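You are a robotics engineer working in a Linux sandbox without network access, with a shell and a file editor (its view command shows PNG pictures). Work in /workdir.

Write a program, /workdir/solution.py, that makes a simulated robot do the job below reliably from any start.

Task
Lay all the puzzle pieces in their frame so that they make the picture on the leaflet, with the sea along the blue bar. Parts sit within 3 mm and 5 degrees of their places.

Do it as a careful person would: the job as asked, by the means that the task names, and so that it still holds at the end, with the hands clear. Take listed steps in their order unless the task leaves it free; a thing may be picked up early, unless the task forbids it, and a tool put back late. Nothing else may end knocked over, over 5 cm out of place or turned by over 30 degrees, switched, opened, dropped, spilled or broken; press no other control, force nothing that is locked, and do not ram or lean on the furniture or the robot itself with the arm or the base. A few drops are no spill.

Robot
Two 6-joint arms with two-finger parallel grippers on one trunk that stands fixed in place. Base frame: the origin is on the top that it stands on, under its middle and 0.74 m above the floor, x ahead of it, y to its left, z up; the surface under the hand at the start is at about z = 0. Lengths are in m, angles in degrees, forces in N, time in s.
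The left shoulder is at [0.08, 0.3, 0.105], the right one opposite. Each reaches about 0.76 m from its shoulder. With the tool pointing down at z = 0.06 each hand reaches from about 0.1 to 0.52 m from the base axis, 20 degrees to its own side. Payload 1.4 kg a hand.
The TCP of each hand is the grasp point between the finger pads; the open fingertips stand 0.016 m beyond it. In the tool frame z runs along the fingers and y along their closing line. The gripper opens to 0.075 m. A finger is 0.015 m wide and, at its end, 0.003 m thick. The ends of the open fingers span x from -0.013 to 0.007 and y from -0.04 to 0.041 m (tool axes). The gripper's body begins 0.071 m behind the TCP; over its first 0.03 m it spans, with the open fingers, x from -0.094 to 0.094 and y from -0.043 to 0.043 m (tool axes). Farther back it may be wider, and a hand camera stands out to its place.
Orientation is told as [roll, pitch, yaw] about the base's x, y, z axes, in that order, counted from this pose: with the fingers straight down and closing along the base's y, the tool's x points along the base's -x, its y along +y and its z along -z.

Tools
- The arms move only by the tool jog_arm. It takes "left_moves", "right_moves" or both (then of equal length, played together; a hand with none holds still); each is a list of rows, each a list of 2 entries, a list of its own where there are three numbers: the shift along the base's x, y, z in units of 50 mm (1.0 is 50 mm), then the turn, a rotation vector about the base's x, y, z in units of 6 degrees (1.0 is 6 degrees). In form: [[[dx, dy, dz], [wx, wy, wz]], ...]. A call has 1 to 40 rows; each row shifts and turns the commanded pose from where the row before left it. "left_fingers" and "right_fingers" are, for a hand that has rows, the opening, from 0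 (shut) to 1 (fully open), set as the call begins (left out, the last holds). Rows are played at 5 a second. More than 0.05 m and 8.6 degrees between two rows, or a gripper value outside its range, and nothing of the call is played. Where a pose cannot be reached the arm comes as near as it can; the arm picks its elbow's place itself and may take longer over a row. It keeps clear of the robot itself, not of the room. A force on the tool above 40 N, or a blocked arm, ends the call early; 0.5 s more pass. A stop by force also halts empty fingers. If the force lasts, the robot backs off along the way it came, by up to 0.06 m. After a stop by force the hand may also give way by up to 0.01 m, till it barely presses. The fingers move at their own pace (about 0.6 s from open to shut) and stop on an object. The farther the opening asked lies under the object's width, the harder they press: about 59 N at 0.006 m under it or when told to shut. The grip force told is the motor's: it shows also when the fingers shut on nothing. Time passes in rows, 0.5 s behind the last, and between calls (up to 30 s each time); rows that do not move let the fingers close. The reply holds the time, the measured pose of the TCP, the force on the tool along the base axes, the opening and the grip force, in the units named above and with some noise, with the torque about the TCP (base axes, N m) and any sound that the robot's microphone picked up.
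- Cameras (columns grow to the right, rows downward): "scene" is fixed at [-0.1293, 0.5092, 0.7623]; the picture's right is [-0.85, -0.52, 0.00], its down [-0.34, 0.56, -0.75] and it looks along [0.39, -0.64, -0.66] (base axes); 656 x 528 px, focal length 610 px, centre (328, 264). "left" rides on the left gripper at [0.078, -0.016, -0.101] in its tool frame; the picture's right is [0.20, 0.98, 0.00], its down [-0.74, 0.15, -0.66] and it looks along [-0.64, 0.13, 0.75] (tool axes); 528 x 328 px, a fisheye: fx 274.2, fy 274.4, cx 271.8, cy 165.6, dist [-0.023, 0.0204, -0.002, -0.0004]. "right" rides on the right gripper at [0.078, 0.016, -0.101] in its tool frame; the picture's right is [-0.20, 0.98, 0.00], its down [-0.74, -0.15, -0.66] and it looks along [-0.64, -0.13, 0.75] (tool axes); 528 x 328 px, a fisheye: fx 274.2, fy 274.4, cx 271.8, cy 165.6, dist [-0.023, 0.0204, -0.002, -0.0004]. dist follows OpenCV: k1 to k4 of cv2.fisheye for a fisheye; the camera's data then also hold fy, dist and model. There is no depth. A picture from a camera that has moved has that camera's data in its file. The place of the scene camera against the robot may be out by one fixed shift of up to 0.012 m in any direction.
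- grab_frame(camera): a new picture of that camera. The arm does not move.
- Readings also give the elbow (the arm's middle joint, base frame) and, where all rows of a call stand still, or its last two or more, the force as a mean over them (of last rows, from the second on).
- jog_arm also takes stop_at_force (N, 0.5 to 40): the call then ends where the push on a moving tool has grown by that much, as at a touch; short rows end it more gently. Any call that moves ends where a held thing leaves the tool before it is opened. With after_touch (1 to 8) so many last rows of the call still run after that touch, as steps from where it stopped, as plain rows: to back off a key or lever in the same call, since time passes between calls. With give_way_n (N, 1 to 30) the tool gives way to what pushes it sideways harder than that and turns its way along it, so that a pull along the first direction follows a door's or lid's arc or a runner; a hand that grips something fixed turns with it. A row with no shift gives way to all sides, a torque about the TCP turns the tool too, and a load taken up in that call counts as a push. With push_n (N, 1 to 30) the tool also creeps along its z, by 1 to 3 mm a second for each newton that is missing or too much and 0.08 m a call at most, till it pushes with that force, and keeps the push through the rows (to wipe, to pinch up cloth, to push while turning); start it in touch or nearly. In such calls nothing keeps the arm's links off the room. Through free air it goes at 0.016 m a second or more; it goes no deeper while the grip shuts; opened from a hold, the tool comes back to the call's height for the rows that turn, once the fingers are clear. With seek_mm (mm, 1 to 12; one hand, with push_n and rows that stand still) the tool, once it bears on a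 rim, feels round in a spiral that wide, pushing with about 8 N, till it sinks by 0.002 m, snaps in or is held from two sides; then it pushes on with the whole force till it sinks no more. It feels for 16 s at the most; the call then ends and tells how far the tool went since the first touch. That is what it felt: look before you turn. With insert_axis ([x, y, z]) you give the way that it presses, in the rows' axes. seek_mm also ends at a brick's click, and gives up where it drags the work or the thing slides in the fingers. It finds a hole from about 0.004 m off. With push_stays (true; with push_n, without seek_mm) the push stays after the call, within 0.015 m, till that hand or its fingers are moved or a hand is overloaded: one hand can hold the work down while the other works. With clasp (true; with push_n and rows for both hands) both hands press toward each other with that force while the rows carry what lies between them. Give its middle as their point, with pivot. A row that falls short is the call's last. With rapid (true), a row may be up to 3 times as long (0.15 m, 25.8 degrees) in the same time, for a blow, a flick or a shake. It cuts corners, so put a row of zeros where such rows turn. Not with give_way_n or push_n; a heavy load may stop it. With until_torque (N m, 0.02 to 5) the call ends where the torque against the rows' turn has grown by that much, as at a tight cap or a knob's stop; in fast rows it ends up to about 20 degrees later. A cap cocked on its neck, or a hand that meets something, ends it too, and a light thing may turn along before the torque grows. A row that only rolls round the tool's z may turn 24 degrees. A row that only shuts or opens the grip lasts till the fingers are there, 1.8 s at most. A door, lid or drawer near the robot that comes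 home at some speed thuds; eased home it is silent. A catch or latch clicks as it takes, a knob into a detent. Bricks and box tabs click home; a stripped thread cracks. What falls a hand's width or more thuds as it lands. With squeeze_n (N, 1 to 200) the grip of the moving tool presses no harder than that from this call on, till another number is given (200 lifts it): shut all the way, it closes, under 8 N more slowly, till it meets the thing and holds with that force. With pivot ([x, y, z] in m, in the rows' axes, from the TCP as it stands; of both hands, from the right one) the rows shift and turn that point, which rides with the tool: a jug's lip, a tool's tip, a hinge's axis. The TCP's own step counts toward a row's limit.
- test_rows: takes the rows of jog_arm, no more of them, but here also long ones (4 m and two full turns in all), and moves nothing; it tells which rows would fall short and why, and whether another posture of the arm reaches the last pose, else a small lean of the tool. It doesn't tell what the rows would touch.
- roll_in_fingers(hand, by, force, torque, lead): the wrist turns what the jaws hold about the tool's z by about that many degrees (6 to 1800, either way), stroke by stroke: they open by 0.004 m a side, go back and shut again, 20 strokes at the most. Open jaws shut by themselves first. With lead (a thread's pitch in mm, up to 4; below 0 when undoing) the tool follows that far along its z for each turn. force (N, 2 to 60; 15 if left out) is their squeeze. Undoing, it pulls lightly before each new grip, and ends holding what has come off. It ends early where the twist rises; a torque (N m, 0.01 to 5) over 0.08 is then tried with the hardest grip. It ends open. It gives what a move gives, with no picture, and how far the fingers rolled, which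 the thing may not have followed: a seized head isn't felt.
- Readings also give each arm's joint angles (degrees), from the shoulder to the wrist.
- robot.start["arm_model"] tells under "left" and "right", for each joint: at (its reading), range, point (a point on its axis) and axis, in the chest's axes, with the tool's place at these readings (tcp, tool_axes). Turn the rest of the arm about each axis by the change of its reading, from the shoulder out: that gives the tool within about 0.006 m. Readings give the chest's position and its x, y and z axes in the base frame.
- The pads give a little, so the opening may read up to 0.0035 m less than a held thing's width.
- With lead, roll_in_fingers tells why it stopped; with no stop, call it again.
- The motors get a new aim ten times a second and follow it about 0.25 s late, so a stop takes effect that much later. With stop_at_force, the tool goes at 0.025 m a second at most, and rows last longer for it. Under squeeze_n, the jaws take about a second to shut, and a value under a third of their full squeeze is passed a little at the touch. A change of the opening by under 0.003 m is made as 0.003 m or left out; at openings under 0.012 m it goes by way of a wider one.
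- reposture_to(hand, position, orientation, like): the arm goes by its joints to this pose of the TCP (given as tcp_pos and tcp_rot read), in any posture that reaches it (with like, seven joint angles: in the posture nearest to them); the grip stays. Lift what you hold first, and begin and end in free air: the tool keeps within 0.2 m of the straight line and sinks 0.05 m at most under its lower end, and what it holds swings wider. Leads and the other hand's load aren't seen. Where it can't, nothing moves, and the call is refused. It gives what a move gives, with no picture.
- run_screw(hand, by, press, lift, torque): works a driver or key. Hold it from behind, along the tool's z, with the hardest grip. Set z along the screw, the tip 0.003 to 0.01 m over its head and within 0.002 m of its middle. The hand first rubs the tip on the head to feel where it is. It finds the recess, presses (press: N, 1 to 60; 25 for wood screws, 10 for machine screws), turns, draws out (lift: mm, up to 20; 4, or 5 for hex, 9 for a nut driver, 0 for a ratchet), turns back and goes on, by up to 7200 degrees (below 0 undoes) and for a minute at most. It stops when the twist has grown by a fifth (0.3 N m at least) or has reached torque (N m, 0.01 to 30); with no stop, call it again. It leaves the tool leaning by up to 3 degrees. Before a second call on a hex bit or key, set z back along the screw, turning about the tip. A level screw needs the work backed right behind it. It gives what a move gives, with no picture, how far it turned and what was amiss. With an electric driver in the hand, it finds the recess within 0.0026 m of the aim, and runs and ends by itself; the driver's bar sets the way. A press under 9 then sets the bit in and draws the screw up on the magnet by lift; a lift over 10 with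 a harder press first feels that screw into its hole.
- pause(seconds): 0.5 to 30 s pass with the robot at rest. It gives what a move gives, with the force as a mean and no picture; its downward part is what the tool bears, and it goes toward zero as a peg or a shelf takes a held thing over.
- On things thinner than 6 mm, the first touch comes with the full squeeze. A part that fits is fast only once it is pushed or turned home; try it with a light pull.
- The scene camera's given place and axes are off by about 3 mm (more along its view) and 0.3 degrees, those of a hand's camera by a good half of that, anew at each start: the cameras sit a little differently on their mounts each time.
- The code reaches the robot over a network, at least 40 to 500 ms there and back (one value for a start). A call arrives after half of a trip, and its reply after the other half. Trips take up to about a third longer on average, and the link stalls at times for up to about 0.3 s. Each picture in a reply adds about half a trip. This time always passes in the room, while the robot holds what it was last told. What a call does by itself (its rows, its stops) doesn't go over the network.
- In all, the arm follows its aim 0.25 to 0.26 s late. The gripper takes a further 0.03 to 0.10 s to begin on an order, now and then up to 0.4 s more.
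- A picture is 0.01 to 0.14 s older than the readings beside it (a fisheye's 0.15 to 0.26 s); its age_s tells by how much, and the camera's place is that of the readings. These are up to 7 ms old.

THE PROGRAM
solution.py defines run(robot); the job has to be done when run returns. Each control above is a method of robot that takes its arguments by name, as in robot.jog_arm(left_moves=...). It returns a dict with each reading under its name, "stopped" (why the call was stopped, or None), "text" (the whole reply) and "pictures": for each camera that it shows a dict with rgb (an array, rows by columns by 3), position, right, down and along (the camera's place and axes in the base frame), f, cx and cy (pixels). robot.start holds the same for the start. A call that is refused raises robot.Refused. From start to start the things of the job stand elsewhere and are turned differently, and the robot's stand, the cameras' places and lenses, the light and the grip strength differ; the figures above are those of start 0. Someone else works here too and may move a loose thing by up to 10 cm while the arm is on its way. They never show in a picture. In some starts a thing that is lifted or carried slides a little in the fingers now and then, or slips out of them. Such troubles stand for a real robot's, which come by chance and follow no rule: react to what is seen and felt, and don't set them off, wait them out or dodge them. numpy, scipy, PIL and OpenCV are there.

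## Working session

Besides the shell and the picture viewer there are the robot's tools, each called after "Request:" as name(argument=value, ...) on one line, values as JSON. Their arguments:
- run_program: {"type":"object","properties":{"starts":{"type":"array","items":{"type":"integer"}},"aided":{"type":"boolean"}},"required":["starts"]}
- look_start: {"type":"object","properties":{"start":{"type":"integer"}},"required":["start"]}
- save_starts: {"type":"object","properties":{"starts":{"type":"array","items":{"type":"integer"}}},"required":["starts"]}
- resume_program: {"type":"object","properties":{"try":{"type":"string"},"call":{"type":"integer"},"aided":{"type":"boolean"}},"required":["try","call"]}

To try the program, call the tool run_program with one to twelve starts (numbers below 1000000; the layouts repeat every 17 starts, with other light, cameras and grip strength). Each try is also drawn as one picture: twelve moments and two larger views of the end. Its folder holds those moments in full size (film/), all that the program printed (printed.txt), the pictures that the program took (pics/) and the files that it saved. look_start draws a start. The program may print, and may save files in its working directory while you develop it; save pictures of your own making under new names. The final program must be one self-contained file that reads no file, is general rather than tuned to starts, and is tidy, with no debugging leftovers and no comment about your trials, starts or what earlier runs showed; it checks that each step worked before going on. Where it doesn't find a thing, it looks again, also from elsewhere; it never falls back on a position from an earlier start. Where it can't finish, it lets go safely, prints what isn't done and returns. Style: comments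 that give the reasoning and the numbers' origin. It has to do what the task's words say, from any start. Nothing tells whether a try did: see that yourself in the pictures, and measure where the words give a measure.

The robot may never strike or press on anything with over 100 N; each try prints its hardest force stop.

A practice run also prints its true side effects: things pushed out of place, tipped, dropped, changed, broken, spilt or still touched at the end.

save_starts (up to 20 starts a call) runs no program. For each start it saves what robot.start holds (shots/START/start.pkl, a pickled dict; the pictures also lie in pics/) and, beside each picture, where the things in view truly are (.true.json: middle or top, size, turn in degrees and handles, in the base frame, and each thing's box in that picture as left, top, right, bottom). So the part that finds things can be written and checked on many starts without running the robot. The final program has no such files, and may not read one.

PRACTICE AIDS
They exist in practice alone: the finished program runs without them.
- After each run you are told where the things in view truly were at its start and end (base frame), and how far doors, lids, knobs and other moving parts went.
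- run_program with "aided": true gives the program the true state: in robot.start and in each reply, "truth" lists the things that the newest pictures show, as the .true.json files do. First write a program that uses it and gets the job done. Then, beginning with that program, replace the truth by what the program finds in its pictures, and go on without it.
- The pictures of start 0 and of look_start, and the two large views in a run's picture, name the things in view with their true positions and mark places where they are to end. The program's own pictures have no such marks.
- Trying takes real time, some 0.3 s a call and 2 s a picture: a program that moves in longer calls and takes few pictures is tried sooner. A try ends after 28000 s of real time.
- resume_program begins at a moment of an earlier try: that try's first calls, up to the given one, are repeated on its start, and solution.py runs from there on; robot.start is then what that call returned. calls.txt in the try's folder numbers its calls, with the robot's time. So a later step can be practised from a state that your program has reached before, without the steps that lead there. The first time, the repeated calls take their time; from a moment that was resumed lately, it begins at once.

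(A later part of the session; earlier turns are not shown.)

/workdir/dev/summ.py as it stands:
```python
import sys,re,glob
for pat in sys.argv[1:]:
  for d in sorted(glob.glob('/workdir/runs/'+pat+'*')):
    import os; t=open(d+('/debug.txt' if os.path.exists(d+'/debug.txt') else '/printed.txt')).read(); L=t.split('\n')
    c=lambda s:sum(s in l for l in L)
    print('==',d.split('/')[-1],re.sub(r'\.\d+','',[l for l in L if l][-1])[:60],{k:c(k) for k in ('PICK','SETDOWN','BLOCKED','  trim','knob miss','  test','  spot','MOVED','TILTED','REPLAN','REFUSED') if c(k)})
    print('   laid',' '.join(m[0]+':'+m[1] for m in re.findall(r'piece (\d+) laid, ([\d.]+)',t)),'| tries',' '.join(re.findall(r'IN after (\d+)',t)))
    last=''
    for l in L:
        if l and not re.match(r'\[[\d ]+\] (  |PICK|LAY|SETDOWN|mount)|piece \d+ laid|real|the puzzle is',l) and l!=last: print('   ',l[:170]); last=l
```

Request:
run_program(starts=[1,2,3,8,13,15])

```text
start 1: the program ran to its end; ended at 975 s after 548 calls; force stops 0; side effects: none; picture: runs/012_start1/film.png
truly, at the start (base frame, m): puzzle frame middle [0.316, 0.15, 0.007], turned -90.0 degrees; puzzle piece middle [0.123, 0.464, 0.012], turned 94.0 degrees; puzzle piece middle [0.457, -0.117, 0.018], turned 78.0 degrees; puzzle piece middle [0.274, 0.499, 0.018], turned 165.0 degrees; puzzle piece middle [0.382, -0.201, 0.018], turned -170.0 degrees; puzzle piece middle [0.371, -0.053, 0.018], turned -4.0 degrees; puzzle piece middle [0.273, -0.062, 0.018], turned 1.0 degrees; puzzle piece middle [0.473, 0.451, 0.018], turned -156.0 degrees; puzzle piece middle [0.365, 0.349, 0.018], turned -4.0 degrees; puzzle piece middle [0.366, 0.446, 0.018], turned -6.0 degrees; puzzle piece middle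 [0.293, -0.244, 0.018], turned 1.0 degrees; puzzle piece middle [0.125, -0.134, 0.012], turned -140.0 degrees; puzzle piece middle [0.262, 0.349, 0.018], turned 0.0 degrees; round sun piece middle [0.425, 0.554, 0.018], turned 35.0 degrees; second puzzle tray middle [0.363, -0.15, 0.006], turned -91.0 degrees; first puzzle tray middle [0.366, 0.446, 0.006], turned -90.0 degrees
truly, at the end (base frame, m): puzzle frame middle [0.316, 0.15, 0.007], turned -90.0 degrees; puzzle piece middle [0.268, 0.234, 0.02], turned -90.0 degrees; puzzle piece middle [0.261, 0.185, 0.02], turned -90.0 degrees; puzzle piece middle [0.267, 0.128, 0.02], turned -90.0 degrees; puzzle piece middle [0.261, 0.072, 0.02], turned -90.0 degrees; puzzle piece middle [0.323, 0.228, 0.02], turned -90.0 degrees; puzzle piece middle [0.311, 0.173, 0.02], turned -90.0 degrees; puzzle piece middle [0.323, 0.117, 0.02], turned -90.0 degrees; puzzle piece middle [0.311, 0.066, 0.02], turned -89.0 degrees; puzzle piece middle [0.373, 0.234, 0.02], turned -90.0 degrees; puzzle piece middle [0.366, 0.185, 0.02], turned -90.0 degrees; puzzle piece middle [0.373, 0.129, 0.02], turned -90.0 degrees; puzzle piece middle [0.368, 0.073, 0.02], turned -90.0 degrees; round sun piece middle [0.344, 0.094, 0.02], turned 137.0 degrees; first puzzle tray middle [0.366, 0.446, 0.006], turned -90.0 degrees; box of coloured card middle [-0.005, -0.68, 0.029], turned -180.0 degrees
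piece 0: the left arm TEST DROP
piece 4: the left arm TEST DROP
piece 4: the left arm TEST DROP
piece 5: the left arm TEST DROP
piece 10: the left arm TEST DROP
piece 10: the left arm TEST DROP
piece 1: the right arm TEST DROP
piece 1: the left arm TEST DROP
piece 9: the right arm TEST DROP
piece 12: it does not lie right
the puzzle is laid
real 1015 cpu 96 calls 548 clock 975.0

start 2: the program ran to its end; ended at 947 s after 522 calls; force stops 0; side effects: none; picture: runs/012_start2/film.png
truly, at the start (base frame, m): puzzle frame middle [0.316, 0.25, 0.007], turned -90.0 degrees; puzzle piece middle [0.265, 0.659, 0.018], turned -1.0 degrees; puzzle piece middle [0.454, -0.001, 0.018], turned 81.0 degrees; puzzle piece middle [0.269, 0.554, 0.018], turned 174.0 degrees; puzzle piece middle [0.338, -0.14, 0.018], turned 107.0 degrees; puzzle piece middle [0.362, 0.058, 0.018], turned -3.0 degrees; puzzle piece middle [0.249, -0.009, 0.018], turned -92.0 degrees; puzzle piece middle [0.464, 0.596, 0.018], turned 99.0 degrees; puzzle piece middle [0.36, 0.461, 0.018], turned -5.0 degrees; puzzle piece middle [0.361, 0.559, 0.018], turned -6.0 degrees; puzzle piece middle [0.252, -0.138, 0.018], turned 2.0 degrees; puzzle piece middle [0.123, 0.024, 0.012], turned 119.0 degrees; puzzle piece middle [0.256, 0.462, 0.018], turned -1.0 degrees; round sun piece middle [0.333, 0.639, 0.018], turned -61.0 degrees; first puzzle tray middle [0.361, 0.559, 0.006], turned -91.0 degrees; second puzzle tray middle [0.356, -0.04, 0.006], turned -90.0 degrees
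truly, at the end (base frame, m): puzzle frame middle [0.316, 0.25, 0.007], turned -90.0 degrees; puzzle piece middle [0.268, 0.334, 0.02], turned -90.0 degrees; puzzle piece middle [0.261, 0.285, 0.02], turned -90.0 degrees; puzzle piece middle [0.267, 0.228, 0.02], turned -90.0 degrees; puzzle piece middle [0.261, 0.173, 0.02], turned -90.0 degrees; puzzle piece middle [0.322, 0.328, 0.02], turned -90.0 degrees; puzzle piece middle [0.311, 0.272, 0.02], turned -90.0 degrees; puzzle piece middle [0.323, 0.217, 0.02], turned -90.0 degrees; puzzle piece middle [0.311, 0.167, 0.02], turned -90.0 degrees; puzzle piece middle [0.372, 0.334, 0.02], turned -90.0 degrees; puzzle piece middle [0.366, 0.284, 0.02], turned -90.0 degrees; puzzle piece middle [0.372, 0.229, 0.02], turned -90.0 degrees; puzzle piece middle [0.366, 0.173, 0.02], turned -90.0 degrees; round sun piece middle [0.344, 0.194, 0.02], turned -141.0 degrees; first puzzle tray middle [0.361, 0.559, 0.006], turned -91.0 degrees; box of coloured card middle [-0.005, -0.58, 0.029], turned -180.0 degrees
piece 0: the left arm TEST DROP
piece 0: the left arm TEST DROP
piece 3: the left arm TEST DROP
piece 3: the left arm TEST DROP
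piece 3: the left arm TEST DROP
piece 3: the left arm TEST DROP
piece 5: the left arm TEST DROP
piece 5: the left arm TEST DROP
piece 6: the left arm TEST DROP
the puzzle is laid
real 965 cpu 67 calls 522 clock 947.4

start 3: the program ran to its end; ended at 940 s after 476 calls; force stops 0; side effects: none; picture: runs/012_start3/film.png
truly, at the start (base frame, m): puzzle frame middle [0.266, 0.2, 0.007], turned -90.0 degrees; puzzle piece middle [0.208, 0.589, 0.018], turned -1.0 degrees; puzzle piece middle [0.395, -0.095, 0.018], turned -2.0 degrees; puzzle piece middle [0.081, 0.468, 0.012], turned -9.0 degrees; puzzle piece middle [0.294, -0.182, 0.018], turned -58.0 degrees; puzzle piece middle [0.306, -0.001, 0.018], turned 0.0 degrees; puzzle piece middle [0.208, -0.017, 0.018], turned 5.0 degrees; puzzle piece middle [0.411, 0.484, 0.018], turned -91.0 degrees; puzzle piece middle [0.425, 0.128, 0.012], turned 176.0 degrees; puzzle piece middle [0.318, 0.433, 0.018], turned 29.0 degrees; puzzle piece middle [0.204, -0.202, 0.018], turned 5.0 degrees; puzzle piece middle [0.199, -0.104, 0.018], turned 4.0 degrees; puzzle piece middle [0.202, 0.392, 0.018], turned 0.0 degrees; round sun piece middle [0.347, 0.575, 0.018], turned -75.0 degrees; first puzzle tray middle [0.306, 0.49, 0.006], turned -90.0 degrees; second puzzle tray middle [0.304, -0.099, 0.006], turned -88.0 degrees
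truly, at the end (base frame, m): puzzle frame middle [0.266, 0.2, 0.007], turned -90.0 degrees; puzzle piece middle [0.218, 0.284, 0.02], turned -90.0 degrees; puzzle piece middle [0.211, 0.235, 0.02], turned -90.0 degrees; puzzle piece middle [0.217, 0.178, 0.02], turned -90.0 degrees; puzzle piece middle [0.211, 0.123, 0.02], turned -90.0 degrees; puzzle piece middle [0.273, 0.278, 0.02], turned -90.0 degrees; puzzle piece middle [0.261, 0.222, 0.02], turned -90.0 degrees; puzzle piece middle [0.273, 0.167, 0.02], turned -90.0 degrees; puzzle piece middle [0.261, 0.116, 0.02], turned -90.0 degrees; puzzle piece middle [0.322, 0.284, 0.02], turned -90.0 degrees; puzzle piece middle [0.317, 0.235, 0.02], turned -90.0 degrees; puzzle piece middle [0.322, 0.179, 0.02], turned -90.0 degrees; puzzle piece middle [0.317, 0.122, 0.02], turned -89.0 degrees; round sun piece middle [0.294, 0.144, 0.02], turned -22.0 degrees; first puzzle tray middle [0.306, 0.49, 0.006], turned -90.0 degrees; box of coloured card middle [-0.055, -0.63, 0.029], turned -180.0 degrees
piece 1: the left arm TEST DROP
piece 2: the left arm TEST DROP
piece 3: it is not where it was
piece 3: the left arm TEST DROP
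piece 11: the left arm TEST DROP
piece 11: the left arm TEST DROP
piece 11: the left arm TEST DROP
piece 0: the left arm TEST DROP
piece 12: the left arm TEST DROP
the puzzle is laid
real 1004 cpu 175 calls 476 clock 940.1

start 8: the program ran to its end; ended at 1889 s after 1058 calls; force stops 0; side effects: none; picture: runs/012_start8/film.png
truly, at the start (base frame, m): puzzle frame middle [0.316, -0.2, 0.007], turned -90.0 degrees; puzzle piece middle [0.258, 0.189, 0.018], turned -1.0 degrees; puzzle piece middle [0.437, -0.474, 0.018], turned 31.0 degrees; puzzle piece middle [0.263, 0.084, 0.018], turned 175.0 degrees; puzzle piece middle [0.474, -0.591, 0.018], turned -94.0 degrees; puzzle piece middle [0.473, -0.216, 0.012], turned -11.0 degrees; puzzle piece middle [0.267, -0.41, 0.018], turned 4.0 degrees; puzzle piece middle [0.451, 0.119, 0.018], turned -114.0 degrees; puzzle piece middle [0.441, 0.012, 0.018], turned -144.0 degrees; puzzle piece middle [0.356, 0.09, 0.018], turned -6.0 degrees; puzzle piece middle [0.257, -0.595, 0.018], turned 3.0 degrees; puzzle piece middle [0.123, -0.463, 0.012], turned 139.0 degrees; puzzle piece middle [0.252, -0.008, 0.018], turned 0.0 degrees; round sun piece middle [0.32, 0.198, 0.018], turned -26.0 degrees; first puzzle tray middle [0.356, 0.09, 0.006], turned -90.0 degrees; second puzzle tray middle [0.36, -0.495, 0.006], turned -89.0 degrees
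truly, at the end (base frame, m): puzzle frame middle [0.316, -0.2, 0.007], turned -90.0 degrees; puzzle piece middle [0.268, -0.117, 0.02], turned -90.0 degrees; puzzle piece middle [0.261, -0.166, 0.02], turned -90.0 degrees; puzzle piece middle [0.267, -0.223, 0.02], turned -90.0 degrees; puzzle piece middle [0.261, -0.279, 0.02], turned -90.0 degrees; puzzle piece middle [0.322, -0.123, 0.02], turned -90.0 degrees; puzzle piece middle [0.311, -0.178, 0.02], turned -90.0 degrees; puzzle piece middle [0.323, -0.234, 0.02], turned -90.0 degrees; puzzle piece middle [0.311, -0.284, 0.02], turned -90.0 degrees; puzzle piece middle [0.372, -0.117, 0.02], turned -89.0 degrees; puzzle piece middle [0.367, -0.166, 0.02], turned -89.0 degrees; puzzle piece middle [0.373, -0.222, 0.02], turned -90.0 degrees; puzzle piece middle [0.367, -0.279, 0.02], turned -90.0 degrees; round sun piece middle [0.37, -0.012, 0.017], turned -119.0 degrees; second puzzle tray middle [0.36, -0.495, 0.006], turned -89.0 degrees
piece 1: the right arm TEST DROP
piece 3: the right arm TEST DROP
piece 8: the right arm TEST DROP
piece 6: the left arm TEST DROP
piece 12: the right arm TEST DROP
piece 12: it is not where it was
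piece 12: it was not found
piece 12: it was not found
piece 12: it was not found
piece 12: it was not found
piece 12: it was not found
piece 12: it was not found
piece 12: it was not found
not done: pieces [12] are not laid
real 1772 cpu 253 calls 1058 clock 1888.5

start 13: the program ran to its end; ended at 1098 s after 520 calls; force stops 0; side effects: none; picture: runs/012_start13/film.png
truly, at the start (base frame, m): puzzle frame middle [0.316, 0.25, 0.007], turned -90.0 degrees; puzzle piece middle [0.093, 0.568, 0.012], turned 173.0 degrees; puzzle piece middle [0.468, -0.137, 0.018], turned 86.0 degrees; puzzle piece middle [0.263, 0.534, 0.018], turned 175.0 degrees; puzzle piece middle [0.374, -0.1, 0.018], turned 15.0 degrees; puzzle piece middle [0.407, 0.057, 0.018], turned 116.0 degrees; puzzle piece middle [0.264, 0.046, 0.018], turned 3.0 degrees; puzzle piece middle [0.451, 0.525, 0.018], turned 142.0 degrees; puzzle piece middle [0.356, 0.442, 0.018], turned -4.0 degrees; puzzle piece middle [0.356, 0.54, 0.018], turned -6.0 degrees; puzzle piece middle [0.141, -0.04, 0.012], turned -27.0 degrees; puzzle piece middle [0.251, -0.04, 0.018], turned 2.0 degrees; puzzle piece middle [0.252, 0.442, 0.018], turned 0.0 degrees; round sun piece middle [0.455, 0.61, 0.018], turned -68.0 degrees; first puzzle tray middle [0.356, 0.54, 0.006], turned -90.0 degrees; second puzzle tray middle [0.356, -0.04, 0.006], turned -90.0 degrees
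truly, at the end (base frame, m): puzzle frame middle [0.316, 0.25, 0.007], turned -90.0 degrees; puzzle piece middle [0.268, 0.334, 0.02], turned -90.0 degrees; puzzle piece middle [0.261, 0.285, 0.02], turned -90.0 degrees; puzzle piece middle [0.267, 0.228, 0.02], turned -90.0 degrees; puzzle piece middle [0.261, 0.172, 0.02], turned -90.0 degrees; puzzle piece middle [0.322, 0.328, 0.02], turned -90.0 degrees; puzzle piece middle [0.311, 0.273, 0.02], turned -90.0 degrees; puzzle piece middle [0.323, 0.216, 0.02], turned -90.0 degrees; puzzle piece middle [0.311, 0.166, 0.02], turned -90.0 degrees; puzzle piece middle [0.373, 0.334, 0.02], turned -89.0 degrees; puzzle piece middle [0.367, 0.285, 0.02], turned -90.0 degrees; puzzle piece middle [0.373, 0.229, 0.02], turned -90.0 degrees; puzzle piece middle [0.367, 0.172, 0.02], turned -90.0 degrees; round sun piece middle [0.345, 0.195, 0.02], turned -119.0 degrees; first puzzle tray middle [0.356, 0.54, 0.006], turned -90.0 degrees; box of coloured card middle [-0.005, -0.58, 0.029], turned -180.0 degrees
piece 0: the left arm TEST DROP
piece 3: the left arm TEST DROP
piece 5: the left arm TEST DROP
piece 5: the left arm TEST DROP
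piece 5: the left arm TEST DROP
piece 5: the left arm TEST DROP
piece 7: the left arm TEST DROP
piece 8: the left arm TEST DROP
piece 8: the left arm TEST DROP
the puzzle is laid
real 1039 cpu 104 calls 520 clock 1098.0

start 15: the program ran to its end; ended at 1168 s after 676 calls; force stops 0; side effects: none; picture: runs/012_start15/film.png
truly, at the start (base frame, m): puzzle frame middle [0.316, -0.2, 0.007], turned -90.0 degrees; puzzle piece middle [0.281, 0.171, 0.018], turned -105.0 degrees; puzzle piece middle [0.468, -0.459, 0.018], turned 87.0 degrees; puzzle piece middle [0.147, 0.114, 0.012], turned 73.0 degrees; puzzle piece middle [0.347, -0.539, 0.018], turned -128.0 degrees; puzzle piece middle [0.362, -0.392, 0.018], turned -3.0 degrees; puzzle piece middle [0.248, -0.406, 0.018], turned 11.0 degrees; puzzle piece middle [0.48, 0.036, 0.018], turned -56.0 degrees; puzzle piece middle [0.356, -0.008, 0.018], turned -4.0 degrees; puzzle piece middle [0.345, 0.084, 0.018], turned 18.0 degrees; puzzle piece middle [0.069, -0.522, 0.012], turned -41.0 degrees; puzzle piece middle [0.251, -0.49, 0.018], turned 2.0 degrees; puzzle piece middle [0.252, -0.008, 0.018], turned 0.0 degrees; round sun piece middle [0.441, 0.126, 0.018], turned 92.0 degrees; first puzzle tray middle [0.356, 0.09, 0.006], turned -90.0 degrees; second puzzle tray middle [0.356, -0.49, 0.006], turned -90.0 degrees
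truly, at the end (base frame, m): puzzle frame middle [0.316, -0.2, 0.007], turned -90.0 degrees; puzzle piece middle [0.268, -0.116, 0.02], turned -91.0 degrees; puzzle piece middle [0.261, -0.166, 0.02], turned -90.0 degrees; puzzle piece middle [0.267, -0.223, 0.02], turned -90.0 degrees; puzzle piece middle [0.261, -0.278, 0.02], turned -90.0 degrees; puzzle piece middle [0.323, -0.123, 0.02], turned -89.0 degrees; puzzle piece middle [0.312, -0.179, 0.02], turned -90.0 degrees; puzzle piece middle [0.323, -0.235, 0.02], turned -91.0 degrees; puzzle piece middle [0.311, -0.284, 0.02], turned -90.0 degrees; puzzle piece middle [0.373, -0.117, 0.02], turned -90.0 degrees; puzzle piece middle [0.367, -0.167, 0.02], turned -90.0 degrees; puzzle piece middle [0.373, -0.223, 0.02], turned -90.0 degrees; puzzle piece middle [0.366, -0.279, 0.02], turned -90.0 degrees; round sun piece middle [0.344, -0.257, 0.02], turned 55.0 degrees; second puzzle tray middle [0.356, -0.49, 0.006], turned -90.0 degrees
piece 0: it does not lie right
piece 1: the right arm TEST DROP
piece 2: the right arm TEST DROP
piece 2: the right arm TEST DROP
piece 2: the right arm TEST DROP
piece 4: the right arm TEST DROP
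piece 5: the right arm TEST DROP
piece 6: it does not lie right
piece 11: the right arm TEST DROP
piece 11: the right arm TEST DROP
piece 11: the right arm TEST DROP
the puzzle is laid
real 1253 cpu 220 calls 676 clock 1168.4
```

View /workdir/runs/012_start8/film.png

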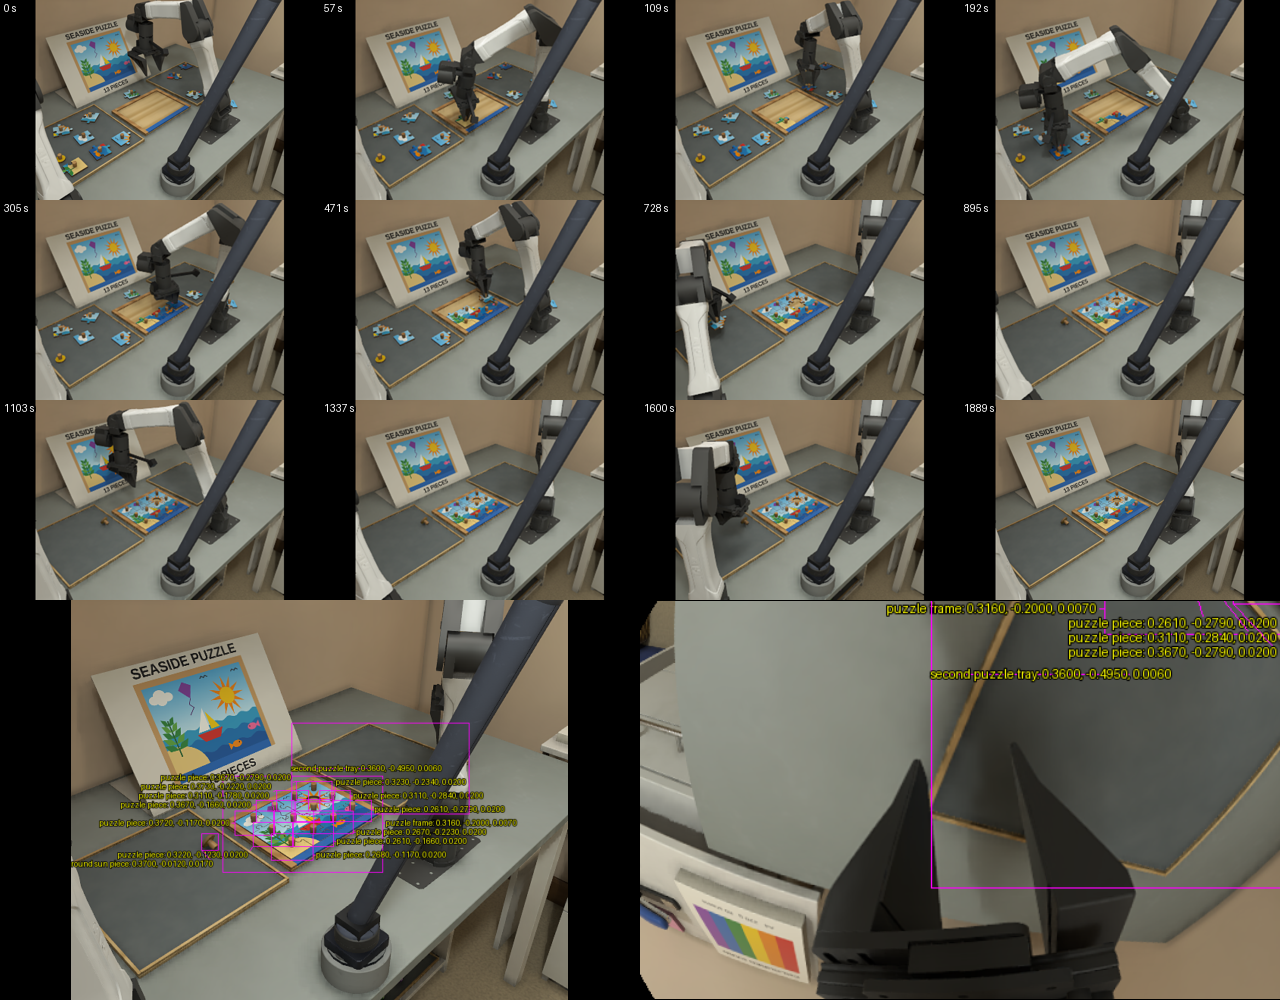

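```bash
cd /workdir && python3 dev/summ.py 012 | grep -v "TEST DROP" | cut -c1-230; grep -h -E "  spot|TILTED" runs/012_*/debug.txt | cut -c1-160 | head -70
```

```text
== 012_start1 real 1015 cpu 96 calls 548 clock 975 {'PICK': 24, 'SETDOWN': 3, '  trim': 30, 'knob miss': 32, '  spot': 2, 'TILTED': 7}
   laid 0:0.7 2:0.6 4:0.4 5:0.4 6:0.4 7:0.3 8:0.6 10:1.1 11:0.9 1:0.7 3:0.1 9:1.0 12:0.4 | tries 5 9 2 3 4 5 3 3 6 5 3 6 4 2
    piece 12: it does not lie right
    [546 966] CHECK: not right set() unseen set()
== 012_start13 real 1039 cpu 104 calls 520 clock 1098 {'PICK': 23, 'SETDOWN': 1, '  trim': 36, 'knob miss': 28, '  spot': 3, 'TILTED': 11}
   laid 0:0.5 2:0.7 3:0.4 4:1.0 5:1.1 6:0.9 7:0.3 8:0.7 9:0.8 10:0.8 11:0.8 1:0.2 12:0.7 | tries 3 4 2 7 8 5 3 3 5 6 3 10 4
    [518 1089] CHECK: not right set() unseen set()
== 012_start15 real 1253 cpu 220 calls 676 clock 1168 {'PICK': 25, 'SETDOWN': 1, 'BLOCKED': 3, '  trim': 36, 'knob miss': 28, '  spot': 6, 'MOVED': 1, 'TILTED': 15}
   laid 0:0.7 1:0.1 2:0.3 3:0.0 4:1.2 5:1.4 6:1.2 7:0.5 8:0.8 10:1.6 11:1.7 9:1.8 12:1.6 | tries 3 5 20 4 5 4 3 4 4 5 3 4 3 4 6
    piece 0: it does not lie right
    piece 6: it does not lie right
    [672 1151] CHECK: not right set() unseen set()
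== 012_start2 real 965 cpu 67 calls 522 clock 947 {'PICK': 22, '  trim': 44, 'knob miss': 29, 'TILTED': 10}
   laid 1:0.3 2:0.3 0:0.1 3:0.6 4:0.6 5:0.7 6:0.8 7:1.3 8:1.4 9:1.7 10:1.9 11:1.2 12:1.4 | tries 3 8 4 5 8 3 6 5 3 10 3 8 7
    [520 938] CHECK: not right set() unseen set()
== 012_start3 real 1004 cpu 175 calls 476 clock 940 {'PICK': 21, '  trim': 23, 'knob miss': 25, '  spot': 5, 'MOVED': 1, 'TILTED': 8}
   laid 1:0.7 2:0.5 4:0.7 5:1.4 6:0.7 7:0.4 8:1.2 9:0.8 10:1.4 3:0.9 11:0.8 0:0.4 12:1.0 | tries 6 4 3 3 3 3 4 4 4 4 4 7 4
    piece 3: it is not where it was
    [474 931] CHECK: not right set() unseen set()
== 012_start8 real 1772 cpu 253 calls 1058 clock 1888 {'PICK': 17, 'SETDOWN': 1, 'BLOCKED': 3, '  trim': 36, 'knob miss': 22, '  spot': 2, 'TILTED': 2}
   laid 0:0.7 1:1.1 2:0.7 3:0.3 4:0.7 5:1.1 7:0.8 8:1.4 9:1.3 10:1.2 11:1.0 6:1.1 | tries 5 10 6 19 4 5 5 6 5 5 3 4
    piece 12: it is not where it was
    piece 12: it was not found
    not done: pieces [12] are not laid
[26 52]   spot 0 [ 4.95  8.85 -6.66  0.76 26.86 13.84] [ 0.98  0.88 26.81 23.34]
[26 52]   TILTED 0 [ 0.    0.    0.   -2.83 26.51 -0.  ]
[29 70]   TILTED 0 [-0.19 -0.45 -0.03 -2.81 26.38  0.11]
[157 279]   TILTED 5 [ 0.    0.    0.    5.04 -2.75 -0.  ]
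[160 286]   TILTED 5 [ 1.02 -0.18  0.02  5.12 -3.06  0.04]
[363 630]   spot 1 [ 23.09  -6.52 -16.45   1.07  -0.64  -3.21] [ 1.    0.82  1.25 13.55]
[426 759]   TILTED 3 [-5.48 -1.92 -3.78 -0.08  4.69  0.72]
[429 766]   TILTED 3 [-1.78 -1.51 -0.4  -0.64  5.1   0.25]
[470 841]   TILTED 9 [-0.09  1.92 -0.94  5.12  0.39  0.83]
[10 24]   spot 0 [-5.82 -3.86 -3.08 -0.02 -0.06  0.16] [0.98 0.89 0.06 6.94]
[26 57]   spot 0 [ -4.9    1.08  -5.01 -14.53 -20.75  -1.66] [ 0.87  0.92 25.33 24.99]
[26 57]   TILTED 0 [  0.     0.     0.   -14.79 -20.58   0.  ]
[30 70]   spot 0 [-2.37 -0.4  -1.36 -0.4  -0.12 -0.02] [ 0.96  0.93 25.67 23.67]
[30 70]   TILTED 0 [ -1.84  -0.67  -1.14 -15.16 -20.75   0.03]
[33 87]   TILTED 0 [  0.82  -0.32  -0.2  -15.12 -21.69   0.18]
[175 381]   TILTED 5 [0.   0.   0.   0.9  7.52 0.  ]
[178 389]   TILTED 5 [-0.42  0.46  0.6   1.29  7.67 -0.01]
[196 421]   TILTED 5 [-0.47  0.86  1.33  1.74  6.87 -1.92]
[209 439]   TILTED 5 [0.   0.   0.   1.86 5.92 0.  ]
[212 447]   TILTED 5 [-0.43  0.83  0.47  2.03  6.23  0.22]
[321 662]   TILTED 8 [ 0.77 -0.09 -1.2  -4.23  0.32 -0.55]
[334 680]   TILTED 8 [ 0.    0.    0.   -7.22  0.23  0.  ]
[337 689]   TILTED 8 [ 1.39 -0.93  0.48 -7.86  0.2  -0.37]
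[180 279]   spot 2 [12.26 -5.7  -3.69 24.84 13.49 13.34] [ 0.96  0.84 28.2  26.31]
[180 279]   TILTED 2 [ 0.    0.    0.   22.95 16.39  0.  ]
[184 303]   spot 2 [ 0.97  2.35 -0.04 -0.13  0.41 -0.35] [ 0.81  0.94 28.33 26.16]
[184 303]   TILTED 2 [ 0.89  2.42 -0.01 22.88 16.7  -0.45]
[187 325]   TILTED 2 [ 0.59  0.3  -1.28 22.47 15.94  0.03]
[250 420]   TILTED 4 [ 0.    0.    0.   -1.03  6.1   0.  ]
[253 428]   TILTED 4 [-0.4   0.79 -0.14 -1.27  6.02  0.27]
[289 490]   TILTED 5 [0.   0.   0.   3.19 5.97 0.  ]
[292 497]   TILTED 5 [-0.01  0.21 -0.41  2.82  6.14  0.15]
[335 562]   TILTED 6 [ 0.78  3.45 -1.57  2.98  6.23  0.64]
[338 569]   TILTED 6 [ 0.68 -0.81 -0.73  2.65  6.04 -0.26]
[445 742]   spot 11 [-19.79  16.63   1.96   2.83 -24.32  10.09] [ 0.95  0.89 24.45 31.96]
[445 742]   TILTED 11 [  0.     0.     0.     4.98 -23.93  -0.  ]
[449 754]   spot 11 [ 5.67  0.6   1.65  0.48 -1.76  0.68] [ 0.9   0.9  26.27 33.62]
[449 754]   TILTED 11 [  5.67   0.6    1.65   5.6  -25.67   0.65]
[452 773]   TILTED 11 [  0.69   0.26  -0.01   5.42 -24.98  -0.39]
[481 808]   spot 11 [-14.4   14.7    0.62  10.39 -12.36   5.52] [ 0.97  0.96 16.14 30.62]
[481 808]   TILTED 11 [  0.     0.     0.    10.97 -11.84  -0.  ]
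[485 822]   spot 11 [ 4.9   0.62 -0.41 -0.22 -1.54  0.58] [ 0.98  0.92 17.16 30.21]
[485 822]   TILTED 11 [  4.9    0.62  -0.41  10.82 -13.32   0.74]
[488 840]   TILTED 11 [ -0.3   -0.28  -0.66  10.72 -12.88  -0.28]
[161 290]   TILTED 3 [ 0.    0.    0.    0.04  5.38 -0.  ]
[164 298]   TILTED 3 [ 1.51  0.37 -0.24 -0.55  5.38  0.2 ]
[177 313]   TILTED 3 [ 0.    0.    0.   -0.04  5.85 -0.  ]
[180 320]   TILTED 3 [ 1.05  0.85  1.09 -0.42  6.66  0.45]
[193 338]   TILTED 3 [ 0.    0.    0.   -5.61 -0.29 -0.  ]
[196 345]   TILTED 3 [ 1.38  0.5  -0.14 -5.83 -0.21  0.08]
[265 461]   TILTED 5 [ 0.    0.    0.    5.13  0.23 -0.  ]
[268 469]   TILTED 5 [ 1.    1.06  0.08  4.81 -0.17 -0.02]
[281 484]   TILTED 5 [ 0.    0.    0.   -2.17  5.74  0.  ]
[284 491]   TILTED 5 [ 0.06  0.37  0.1  -2.08  5.94 -0.13]
[27 63]   TILTED 1 [0.   0.   0.   0.29 6.44 0.  ]
[30 72]   TILTED 1 [-0.08 -0.64  0.99  0.32  6.9   0.25]
[93 184]   spot 3 [ 3.53  6.87  5.57 -0.91  1.31  0.43] [ 0.97  0.48  1.6  15.62]
[331 618]   TILTED 11 [ 0.    0.    0.   -6.69  0.13  0.  ]
[335 624]   TILTED 11 [ 1.12 -0.03 -0.81 -6.8  -0.16  0.3 ]
[338 632]   TILTED 11 [ 0.27 -0.66  0.14 -7.08  0.24 -0.04]
[351 648]   spot 11 [-11.64  23.33   0.91  12.93 -10.13  12.84] [ 0.98  0.95 16.4  30.91]
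[351 648]   TILTED 11 [ 0.    0.    0.   13.96 -8.59 -0.  ]
[355 669]   spot 11 [ 1.72 -0.82  0.   -0.19 -0.21 -0.11] [ 0.99  0.89 16.35 30.91]
[355 669]   TILTED 11 [ 1.72 -0.82  0.   13.77 -8.81 -0.07]
[358 689]   TILTED 11 [ 0.08  0.06 -0.18 13.76 -8.78 -0.02]
[439 843]   spot 12 [  2.65  27.1  -11.26   0.05  -0.08 -82.84] [ 1.    0.76  0.09 18.74]
[443 868]   spot 12 [ 2.19 -0.54 -0.61 -0.32 -0.03 -0.  ] [ 1.    0.76  0.32 18.14]
[55 102]   TILTED 1 [ 0.    0.    0.    4.99  0.1  -0.  ]
[58 109]   TILTED 1 [ 0.07 -0.76 -0.18  4.9   0.11  0.06]
[442 814]   spot 12 [ 32.76 -58.15  -5.83  -0.12   0.03 -98.98] [ 0.42  0.79  0.11 24.17]
```

```bash
cd /workdir && grep -E "  try|  dip|IN after|laid\? |does not|BLOCKED|LAY" runs/012_start2/debug.txt | sed -n '40,108p' | cut -c1-150; echo; grep -B22 "does not lie" runs/012_start15/debug.txt runs/012_start1/debug.txt -h | grep -E "  try|  dip|IN after|laid\? |does not|BLOCKED|LAY|frame|look" | cut -c1-150
```

```text
[210 372]   dip 1.7 dq [ 0.1   0.13 -0.11  0.23  0.07 -0.05] lead 1.23
[211 372]   IN after 5 height 3.7 top 3.9 [-0.75 -0.39  3.67  0.17  0.34 -0.15]
[214 376]   laid? 3 [-0.55  0.32  0.13] [ 0.83  0.99  0.99 -0.33 -0.27]
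[223 391] LAY 4 left [337.49 334.26  13.97] q [  0.61  11.67  23.86 -31.51  -0.24 -42.45]
[226 397]   try 0 height 42.0 top 42.4 miss 6.77 spare -5.42 room 1.13 tilt 6.8 [ 2.06  3.61 41.97  0.48 -0.5  -0.01]
[228 402]   try 1 height 11.6 top 12.6 miss 0.86 spare 0.80 room 1.08 tilt 0.2 [-0.13  1.45 11.61  1.39 -0.05  0.43]
[230 406]   try 2 height 11.6 top 12.5 miss 1.29 spare 0.37 room 1.06 tilt 0.2 [-0.47  0.94 11.62  1.29 -0.09 -0.12]
[232 411]   try 3 height 11.4 top 12.5 miss 0.65 spare 0.54 room 1.06 tilt 0.3 [ 0.02  2.56 11.41  1.69 -0.26 -0.13]
[234 416]   try 4 height 11.5 top 12.4 miss 1.44 spare 0.31 room 1.06 tilt 0.3 [ 0.09  0.69 11.54  1.32 -0.2  -0.09]
[236 420]   try 5 height 11.3 top 12.6 miss 2.20 spare -1.06 room 1.07 tilt 0.3 [ 0.02  4.07 11.26  2.01 -0.24 -0.12]
[238 425]   try 6 height 11.6 top 12.4 miss 2.02 spare -0.33 room 1.08 tilt 0.3 [ 0.11  0.11 11.57  1.17 -0.25 -0.09]
[240 429]   try 7 height 11.5 top 12.5 miss 0.37 spare 1.08 room 1.08 tilt 0.2 [ 0.06  1.72 11.48  1.53 -0.15 -0.07]
[241 432]   dip 1.68 dq [ 0.03  0.02 -0.08  0.21 -0.07  0.02] lead 1.31
[242 432]   IN after 8 height 4.0 top 4.2 [ 0.08 -0.91  3.98 -0.22 -0.28 -0.03]
[245 435]   laid? 4 [ 0.34 -0.53 -0.06] [0.76 0.92 0.93 0.75 1.16]
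[254 449] LAY 5 left [337.81 277.69  13.97] q [-15.25   5.03  31.43 -31.73   0.91 -87.14]
[270 471] LAY 5 left [337.9  277.84  13.97] q [-14.91   5.62  31.03 -31.45   0.81 -86.82]
[286 494] LAY 5 left [337.9  277.84  13.97] q [-14.58   4.58  31.48 -31.79   0.6  -86.84]
[289 497]   try 0 height 39.6 top 40.0 miss 8.60 spare -7.61 room 0.75 tilt 6.7 [ 2.78  0.99 39.55 -0.38 -0.5   0.12]
[291 503]   try 1 height 11.7 top 12.7 miss 1.39 spare -0.91 room 0.84 tilt 0.0 [ 0.74  3.36 11.72  1.71 -0.34 -0.01]
[293 508]   try 2 height 11.7 top 12.6 miss 0.39 spare 0.44 room 0.87 tilt 0.3 [ 0.3   1.95 11.72  1.67 -0.19  0.15]
[294 510]   dip 1.71 dq [-0.05  0.38 -0.19  0.21  0.07  0.11] lead 1.3
[295 510]   IN after 3 height 3.1 top 3.2 [-0.21 -0.87  3.11 -0.08  0.05  0.17]
[298 514]   laid? 5 [-0.22 -0.65  0.18] [ 0.85  0.95  0.96 -0.73 -0.25]
[309 532] LAY 6 left [338.88 223.19  13.93] q [  1.08   6.75  33.74 -35.22 -13.28  87.15]
[325 559] LAY 6 left [338.89 223.18  13.93] q [-10.5   11.79  23.37 -33.28   0.86  38.24]
[328 565]   try 0 height 42.8 top 43.4 miss 8.47 spare -7.41 room 0.63 tilt 5.8 [ 0.32  0.89 42.78  0.86  0.12  0.24]
[330 570]   try 1 height 10.3 top 11.1 miss 2.33 spare -0.91 room 0.66 tilt 0.6 [ 1.81 -0.13 10.25  1.18 -0.47  0.07]
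[332 575]   try 2 height 9.9 top 11.1 miss 0.61 spare -0.10 room 0.66 tilt 0.8 [0.02 1.72 9.85 1.72 0.19 0.12]
[334 580]   try 3 height 10.0 top 11.0 miss 1.48 spare -0.04 room 0.67 tilt 0.9 [-0.31 -0.03 10.01  1.4   0.39  0.16]
[336 584]   try 4 height 9.9 top 11.1 miss 0.50 spare -0.01 room 0.66 tilt 0.8 [0.01 1.63 9.85 1.76 0.09 0.14]
[338 589]   try 5 height 9.9 top 11.1 miss 0.33 spare 0.54 room 0.67 tilt 0.8 [-0.07  1.09  9.86  1.68  0.03  0.15]
[339 592]   dip 1.33 dq [-0.03  0.19 -0.15  0.19  0.04  0.01] lead 1.33
[340 592]   IN after 6 height 3.3 top 3.7 [-0.47 -0.71  3.33  0.33  0.38  0.27]
[343 596]   laid? 6 [-0.42 -0.63  0.14] [ 0.93  0.97  0.97 -0.75 -0.51]
[352 609] LAY 7 left [339.92 167.44  13.93] q [-29.    20.36  12.57 -27.79   0.26 -22.34]
[355 614]   try 0 height 39.4 top 39.7 miss 7.50 spare -6.45 room 0.53 tilt 5.1 [ 0.61  0.51 39.38 -0.02 -0.65 -0.79]
[357 620]   try 1 height 11.2 top 11.8 miss 1.04 spare 0.33 room 0.58 tilt 0.5 [ 0.08  0.49 11.24  1.06 -0.19  0.07]
[359 624]   try 2 height 11.3 top 11.8 miss 0.98 spare 0.29 room 0.58 tilt 0.5 [-0.01  0.43 11.28  1.04 -0.08  0.33]
[361 629]   try 3 height 11.2 top 11.8 miss 0.56 spare 0.68 room 0.57 tilt 0.4 [ 0.22  0.81 11.19  1.1  -0.2   0.26]
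[362 631]   dip 1.41 dq [-0.02 -0.28 -0.17  0.21  0.03 -0.05] lead 1.41
[363 631]   try 4 height 6.4 top 6.6 miss 0.72 spare 0.59 room 0.55 tilt 0.5 [-0.55 -0.52  6.36  0.28  0.33  0.24]
[364 634]   dip 0.45 dq [-0.01  0.25 -0.05  0.07  0.07  0.04] lead 1.69
[365 634]   IN after 5 height 2.6 top 3.0 [-1.05 -0.87  2.58 -0.26  0.64  0.24]
[368 638]   laid? 7 [-1.03 -0.72  0.36] [ 0.89  0.97  0.91 -0.29  0.44]
[377 655] LAY 8 left [393.37 335.46  13.91] q [ 10.06  23.73   7.81 -27.14   0.98  37.9 ]
[380 660]   try 0 height 40.2 top 40.8 miss 5.32 spare -3.95 room 0.83 tilt 5.3 [ 2.61  3.63 40.16  0.59  0.65 -0.29]
[382 666]   try 1 height 11.5 top 12.1 miss 1.99 spare -1.03 room 0.81 tilt 0.6 [ 0.83  3.03 11.49  1.1   0.25 -0.1 ]
[384 670]   try 2 height 11.5 top 12.1 miss 0.30 spare 0.85 room 0.80 tilt 0.5 [-0.18  1.13 11.5   0.68  0.51 -0.09]
[385 673]   dip 1.37 dq [ 0.02  0.36 -0.13  0.25 -0.04 -0.08] lead 1.51
[386 673]   IN after 3 height 2.3 top 2.9 [ 0.21 -1.16  2.27 -0.86  0.48 -0.14]
[389 677]   laid? 8 [ 0.52 -1.32 -0.09] [ 0.96  0.99  0.99 -0.53 -0.14]
[400 701] LAY 9 left [394.28 280.01  13.9 ] q [ 10.54  15.99  22.13 -33.12 -13.37  87.69]
[404 712]   try 0 height 42.3 top 43.1 miss 8.74 spare -7.52 room 0.29 tilt 4.6 [-3.61 -0.95 42.28  1.48 -0.15  0.27]
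[406 718]   try 1 height 12.4 top 12.9 miss 2.38 spare -1.17 room 0.30 tilt 0.5 [-1.85 -0.09 12.37  0.27  0.68  0.39]
[408 722]   try 2 height 12.8 top 13.7 miss 0.93 spare -0.29 room 0.31 tilt 1.1 [-0.72  1.5  12.83  0.48  1.12 -0.17]
[410 727]   try 3 height 12.9 top 13.7 miss 0.67 spare -0.04 room 0.31 tilt 1.2 [-0.39  0.34 12.87  0.22  1.1  -0.19]
[412 732]   try 4 height 13.0 top 13.8 miss 0.62 spare -0.11 room 0.34 tilt 1.5 [-0.27  0.38 13.04 -0.14  1.09 -0.18]
[414 737]   try 5 height 13.1 top 13.9 miss 0.82 spare -0.23 room 0.30 tilt 0.5 [ 0.47  1.23 13.12  1.14  0.44 -0.54]
[416 742]   try 6 height 12.7 top 13.6 miss 1.46 spare -0.79 room 0.31 tilt 0.6 [-0.45  2.19 12.68  1.21  0.82 -0.1 ]
[418 746]   try 7 height 12.7 top 13.6 miss 1.75 spare -0.82 room 0.30 tilt 0.5 [-0.49  2.35 12.7   1.11  0.71  0.07]
[420 751]   try 8 height 12.7 top 13.3 miss 0.42 spare 0.08 room 0.30 tilt 0.8 [ 0.1   0.53 12.7   0.53  0.71 -0.22]
[421 754]   dip 1.63 dq [ 0.03 -0.06 -0.13  0.22 -0.05 -0.06] lead 1.5
[422 754]   try 9 height 5.4 top 6.0 miss 0.83 spare -0.07 room 0.35 tilt 0.6 [ 0.83 -1.4   5.44 -0.65 -0.62 -0.33]
[423 756]   dip 0.27 dq [-0.01 -0.1  -0.04  0.04 -0.    0.07] lead 1.57
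[424 756]   IN after 10 height 4.7 top 5.2 [ 0.78 -1.47  4.75 -0.61 -0.39 -0.34]
[427 760]   laid? 9 [ 0.69 -1.57 -0.09] [ 0.79  0.99  0.99 -0.58 -0.04]
[436 778] LAY 10 left [396.89 229.46  13.9 ] q [ -5.8   18.63  14.56 -28.44   0.41  83.64]
[439 786]   try 0 height 36.3 top 36.7 miss 4.78 spare -4.16 room 0.37 tilt 4.4 [-0.43  1.46 36.25  0.56  0.4  -0.81]

[15 28] LAY 0 right [ 254.37 -118.04   13.99] q [ 28.29  13.22  24.46 -32.38  11.99 -59.49]
[18 32]   frame [ 307.91 -204.75   15.28] [-89.87   0.38   0.63   0.92   0.92] [0.06 0.08 0.17]
[18 32]   try 0 height 37.4 top 37.7 miss 10.49 spare -8.92 room 1.28 tilt 5.2 [ 2.    1.86 37.36  0.54 -0.05 -1.91]
[20 37]   frame [ 309.29 -202.7    14.13] [-90.05   0.22   0.58   0.95   0.95] [0.05 0.07 0.17]
[20 37]   try 1 height 10.3 top 10.9 miss 2.85 spare -1.16 room 1.28 tilt 0.9 [ 1.76  1.88 10.31  0.68  0.53  0.45]
[22 41]   frame [ 309.44 -202.64   13.63] [-89.78   0.24   0.53   0.92   0.92] [0.05 0.07 0.17]
[22 41]   try 2 height 10.6 top 11.3 miss 0.54 spare 0.68 room 1.28 tilt 1.0 [-1.1   2.15 10.58  0.39  1.18  0.04]
[23 43]   dip 1.55 dq [ 0.02  0.12  0.   -0.01 -0.08  0.02] lead 1.36
[24 43]   frame [ 309.36 -202.88   13.39] [-89.66   0.47   0.48   0.92   0.92] [0.06 0.07 0.24]
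[24 43]   IN after 3 height 3.7 top 4.1 [-0.04  0.04  3.66 -0.78  0.05 -0.05]
[27 46]   frame [ 306.91 -203.71   13.28] [-89.53   1.3    0.58   0.97   0.97] [0.07 0.08 0.84]
[27 46]   laid? 0 [ 0.58  0.37 -0.1 ] [0.8  0.97 0.94 4.01 4.84]
[27 46]   look 0:0.97 7:0.98 11:0.98 off [-0.21  0.19 -0.11  1.87 -1.29  1.81]
piece 0: it does not lie right
[318 537]   frame [ 310.81 -201.94   15.53] [-89.96   0.39   0.54   0.99   0.91] [0.17 0.13 0.12]
[318 537]   try 0 height 39.8 top 40.0 miss 13.41 spare -13.18 room 0.20 tilt 6.8 [ 0.5  -2.93 39.75  0.13 -0.43 -0.08]
[320 542]   frame [ 310.66 -200.54   15.31] [-89.47   0.64   0.47   0.96   0.92] [0.19 0.13 0.16]
[320 542]   try 1 height 9.4 top 10.1 miss 2.10 spare -1.37 room 0.12 tilt 0.5 [ 1.24 -0.16  9.41  0.77  0.73 -0.71]
[322 547]   frame [ 311.15 -200.05   15.21] [-89.44   0.72   0.47   0.96   0.93] [0.19 0.13 0.15]
[322 547]   try 2 height 8.3 top 9.0 miss 0.58 spare 0.15 room 0.12 tilt 0.5 [-0.39  0.01  8.33  0.32  1.09 -0.19]
[323 549]   dip 1.09 dq [-0.08 -0.23  0.15 -0.01  0.04  0.05] lead 1.31
[324 549]   frame [ 310.66 -200.96   14.71] [-89.5    0.53   0.46   0.96   0.93] [0.19 0.13 0.15]
[324 549]   try 3 height 5.0 top 5.5 miss 0.60 spare 0.16 room 0.14 tilt 0.6 [ 0.47 -1.01  5.01 -0.47  0.58 -0.19]
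[325 551]   dip 0.19 dq [ 0.06  0.13 -0.08  0.09 -0.23  0.  ] lead 1.54
[326 551]   frame [ 310.44 -200.89   14.59] [-89.44   0.53   0.46   0.96   0.93] [0.19 0.14 0.15]
[326 551]   IN after 4 height 4.6 top 5.0 [ 1.08 -0.64  4.64 -0.64  0.1  -0.21]
[329 555]   frame [ 309.63 -201.7    15.96] [-89.41   0.24   0.51   1.     0.89] [0.16 0.12 0.13]
[329 555]   laid? 6 [ 1.56 -0.76  0.24] [0.83 0.91 0.71 3.64 6.98]
[329 555]   look 6:0.91 off [ 0.42  0.55 -0.48  1.94 -1.08  1.02]
piece 6: it does not lie right
[502 896]   frame [310.76 153.91  13.82] [-88.79   0.12   0.57   0.82   0.89] [0.11 0.09 0.1 ]
[502 896]   try 0 height 40.6 top 40.8 miss 6.37 spare -5.37 room 0.96 tilt 5.0 [   3.93   -0.19   40.57    1.33   -0.08 -170.35]
[504 902]   frame [311.06 154.19  14.24] [-88.75   0.19   0.53   0.83   0.89] [0.11 0.07 0.08]
[504 902]   try 1 height 12.3 top 12.5 miss 1.39 spare 0.09 room 0.92 tilt 0.1 [   0.35   -0.06   12.26    0.85    1.13 -170.34]
[506 906]   frame [311.01 154.06  14.17] [-88.79   0.24   0.53   0.82   0.89] [0.11 0.08 0.08]
[506 906]   try 2 height 11.9 top 12.2 miss 0.69 spare 0.59 room 0.93 tilt 0.2 [   0.05    0.96   11.93    0.73    1.21 -170.32]
[508 911]   frame [311.26 154.34  14.21] [-88.78   0.24   0.53   0.82   0.89] [0.11 0.08 0.08]
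[508 911]   try 3 height 12.7 top 13.0 miss 0.35 spare 0.55 room 0.92 tilt 0.4 [   0.87    1.04   12.68    1.13    1.04 -170.33]
[509 913]   dip 1.56 dq [-0.09 -0.01  0.12 -0.14  0.01  0.11] lead 1.65
[510 913]   frame [310.86 154.    13.35] [-88.76   0.22   0.53   0.83   0.88] [0.11 0.07 0.07]
[510 913]   IN after 4 height 3.8 top 4.0 [  -0.32   -0.65    3.82    0.12   -0.92 -170.32]
[513 918]   frame [310.41 154.75  15.08] [-88.84   0.14   0.6    0.85   0.9 ] [0.11 0.09 0.1 ]
[513 918]   laid? 12 [  -1.06   -0.4  -170.32] [ 0.79  0.97  0.36 -3.35 -3.31]
[513 918]   look 12:1.00 off [ 1.48  0.25 -0.11  2.42 -0.15  0.29]
piece 12: it does not lie right
```

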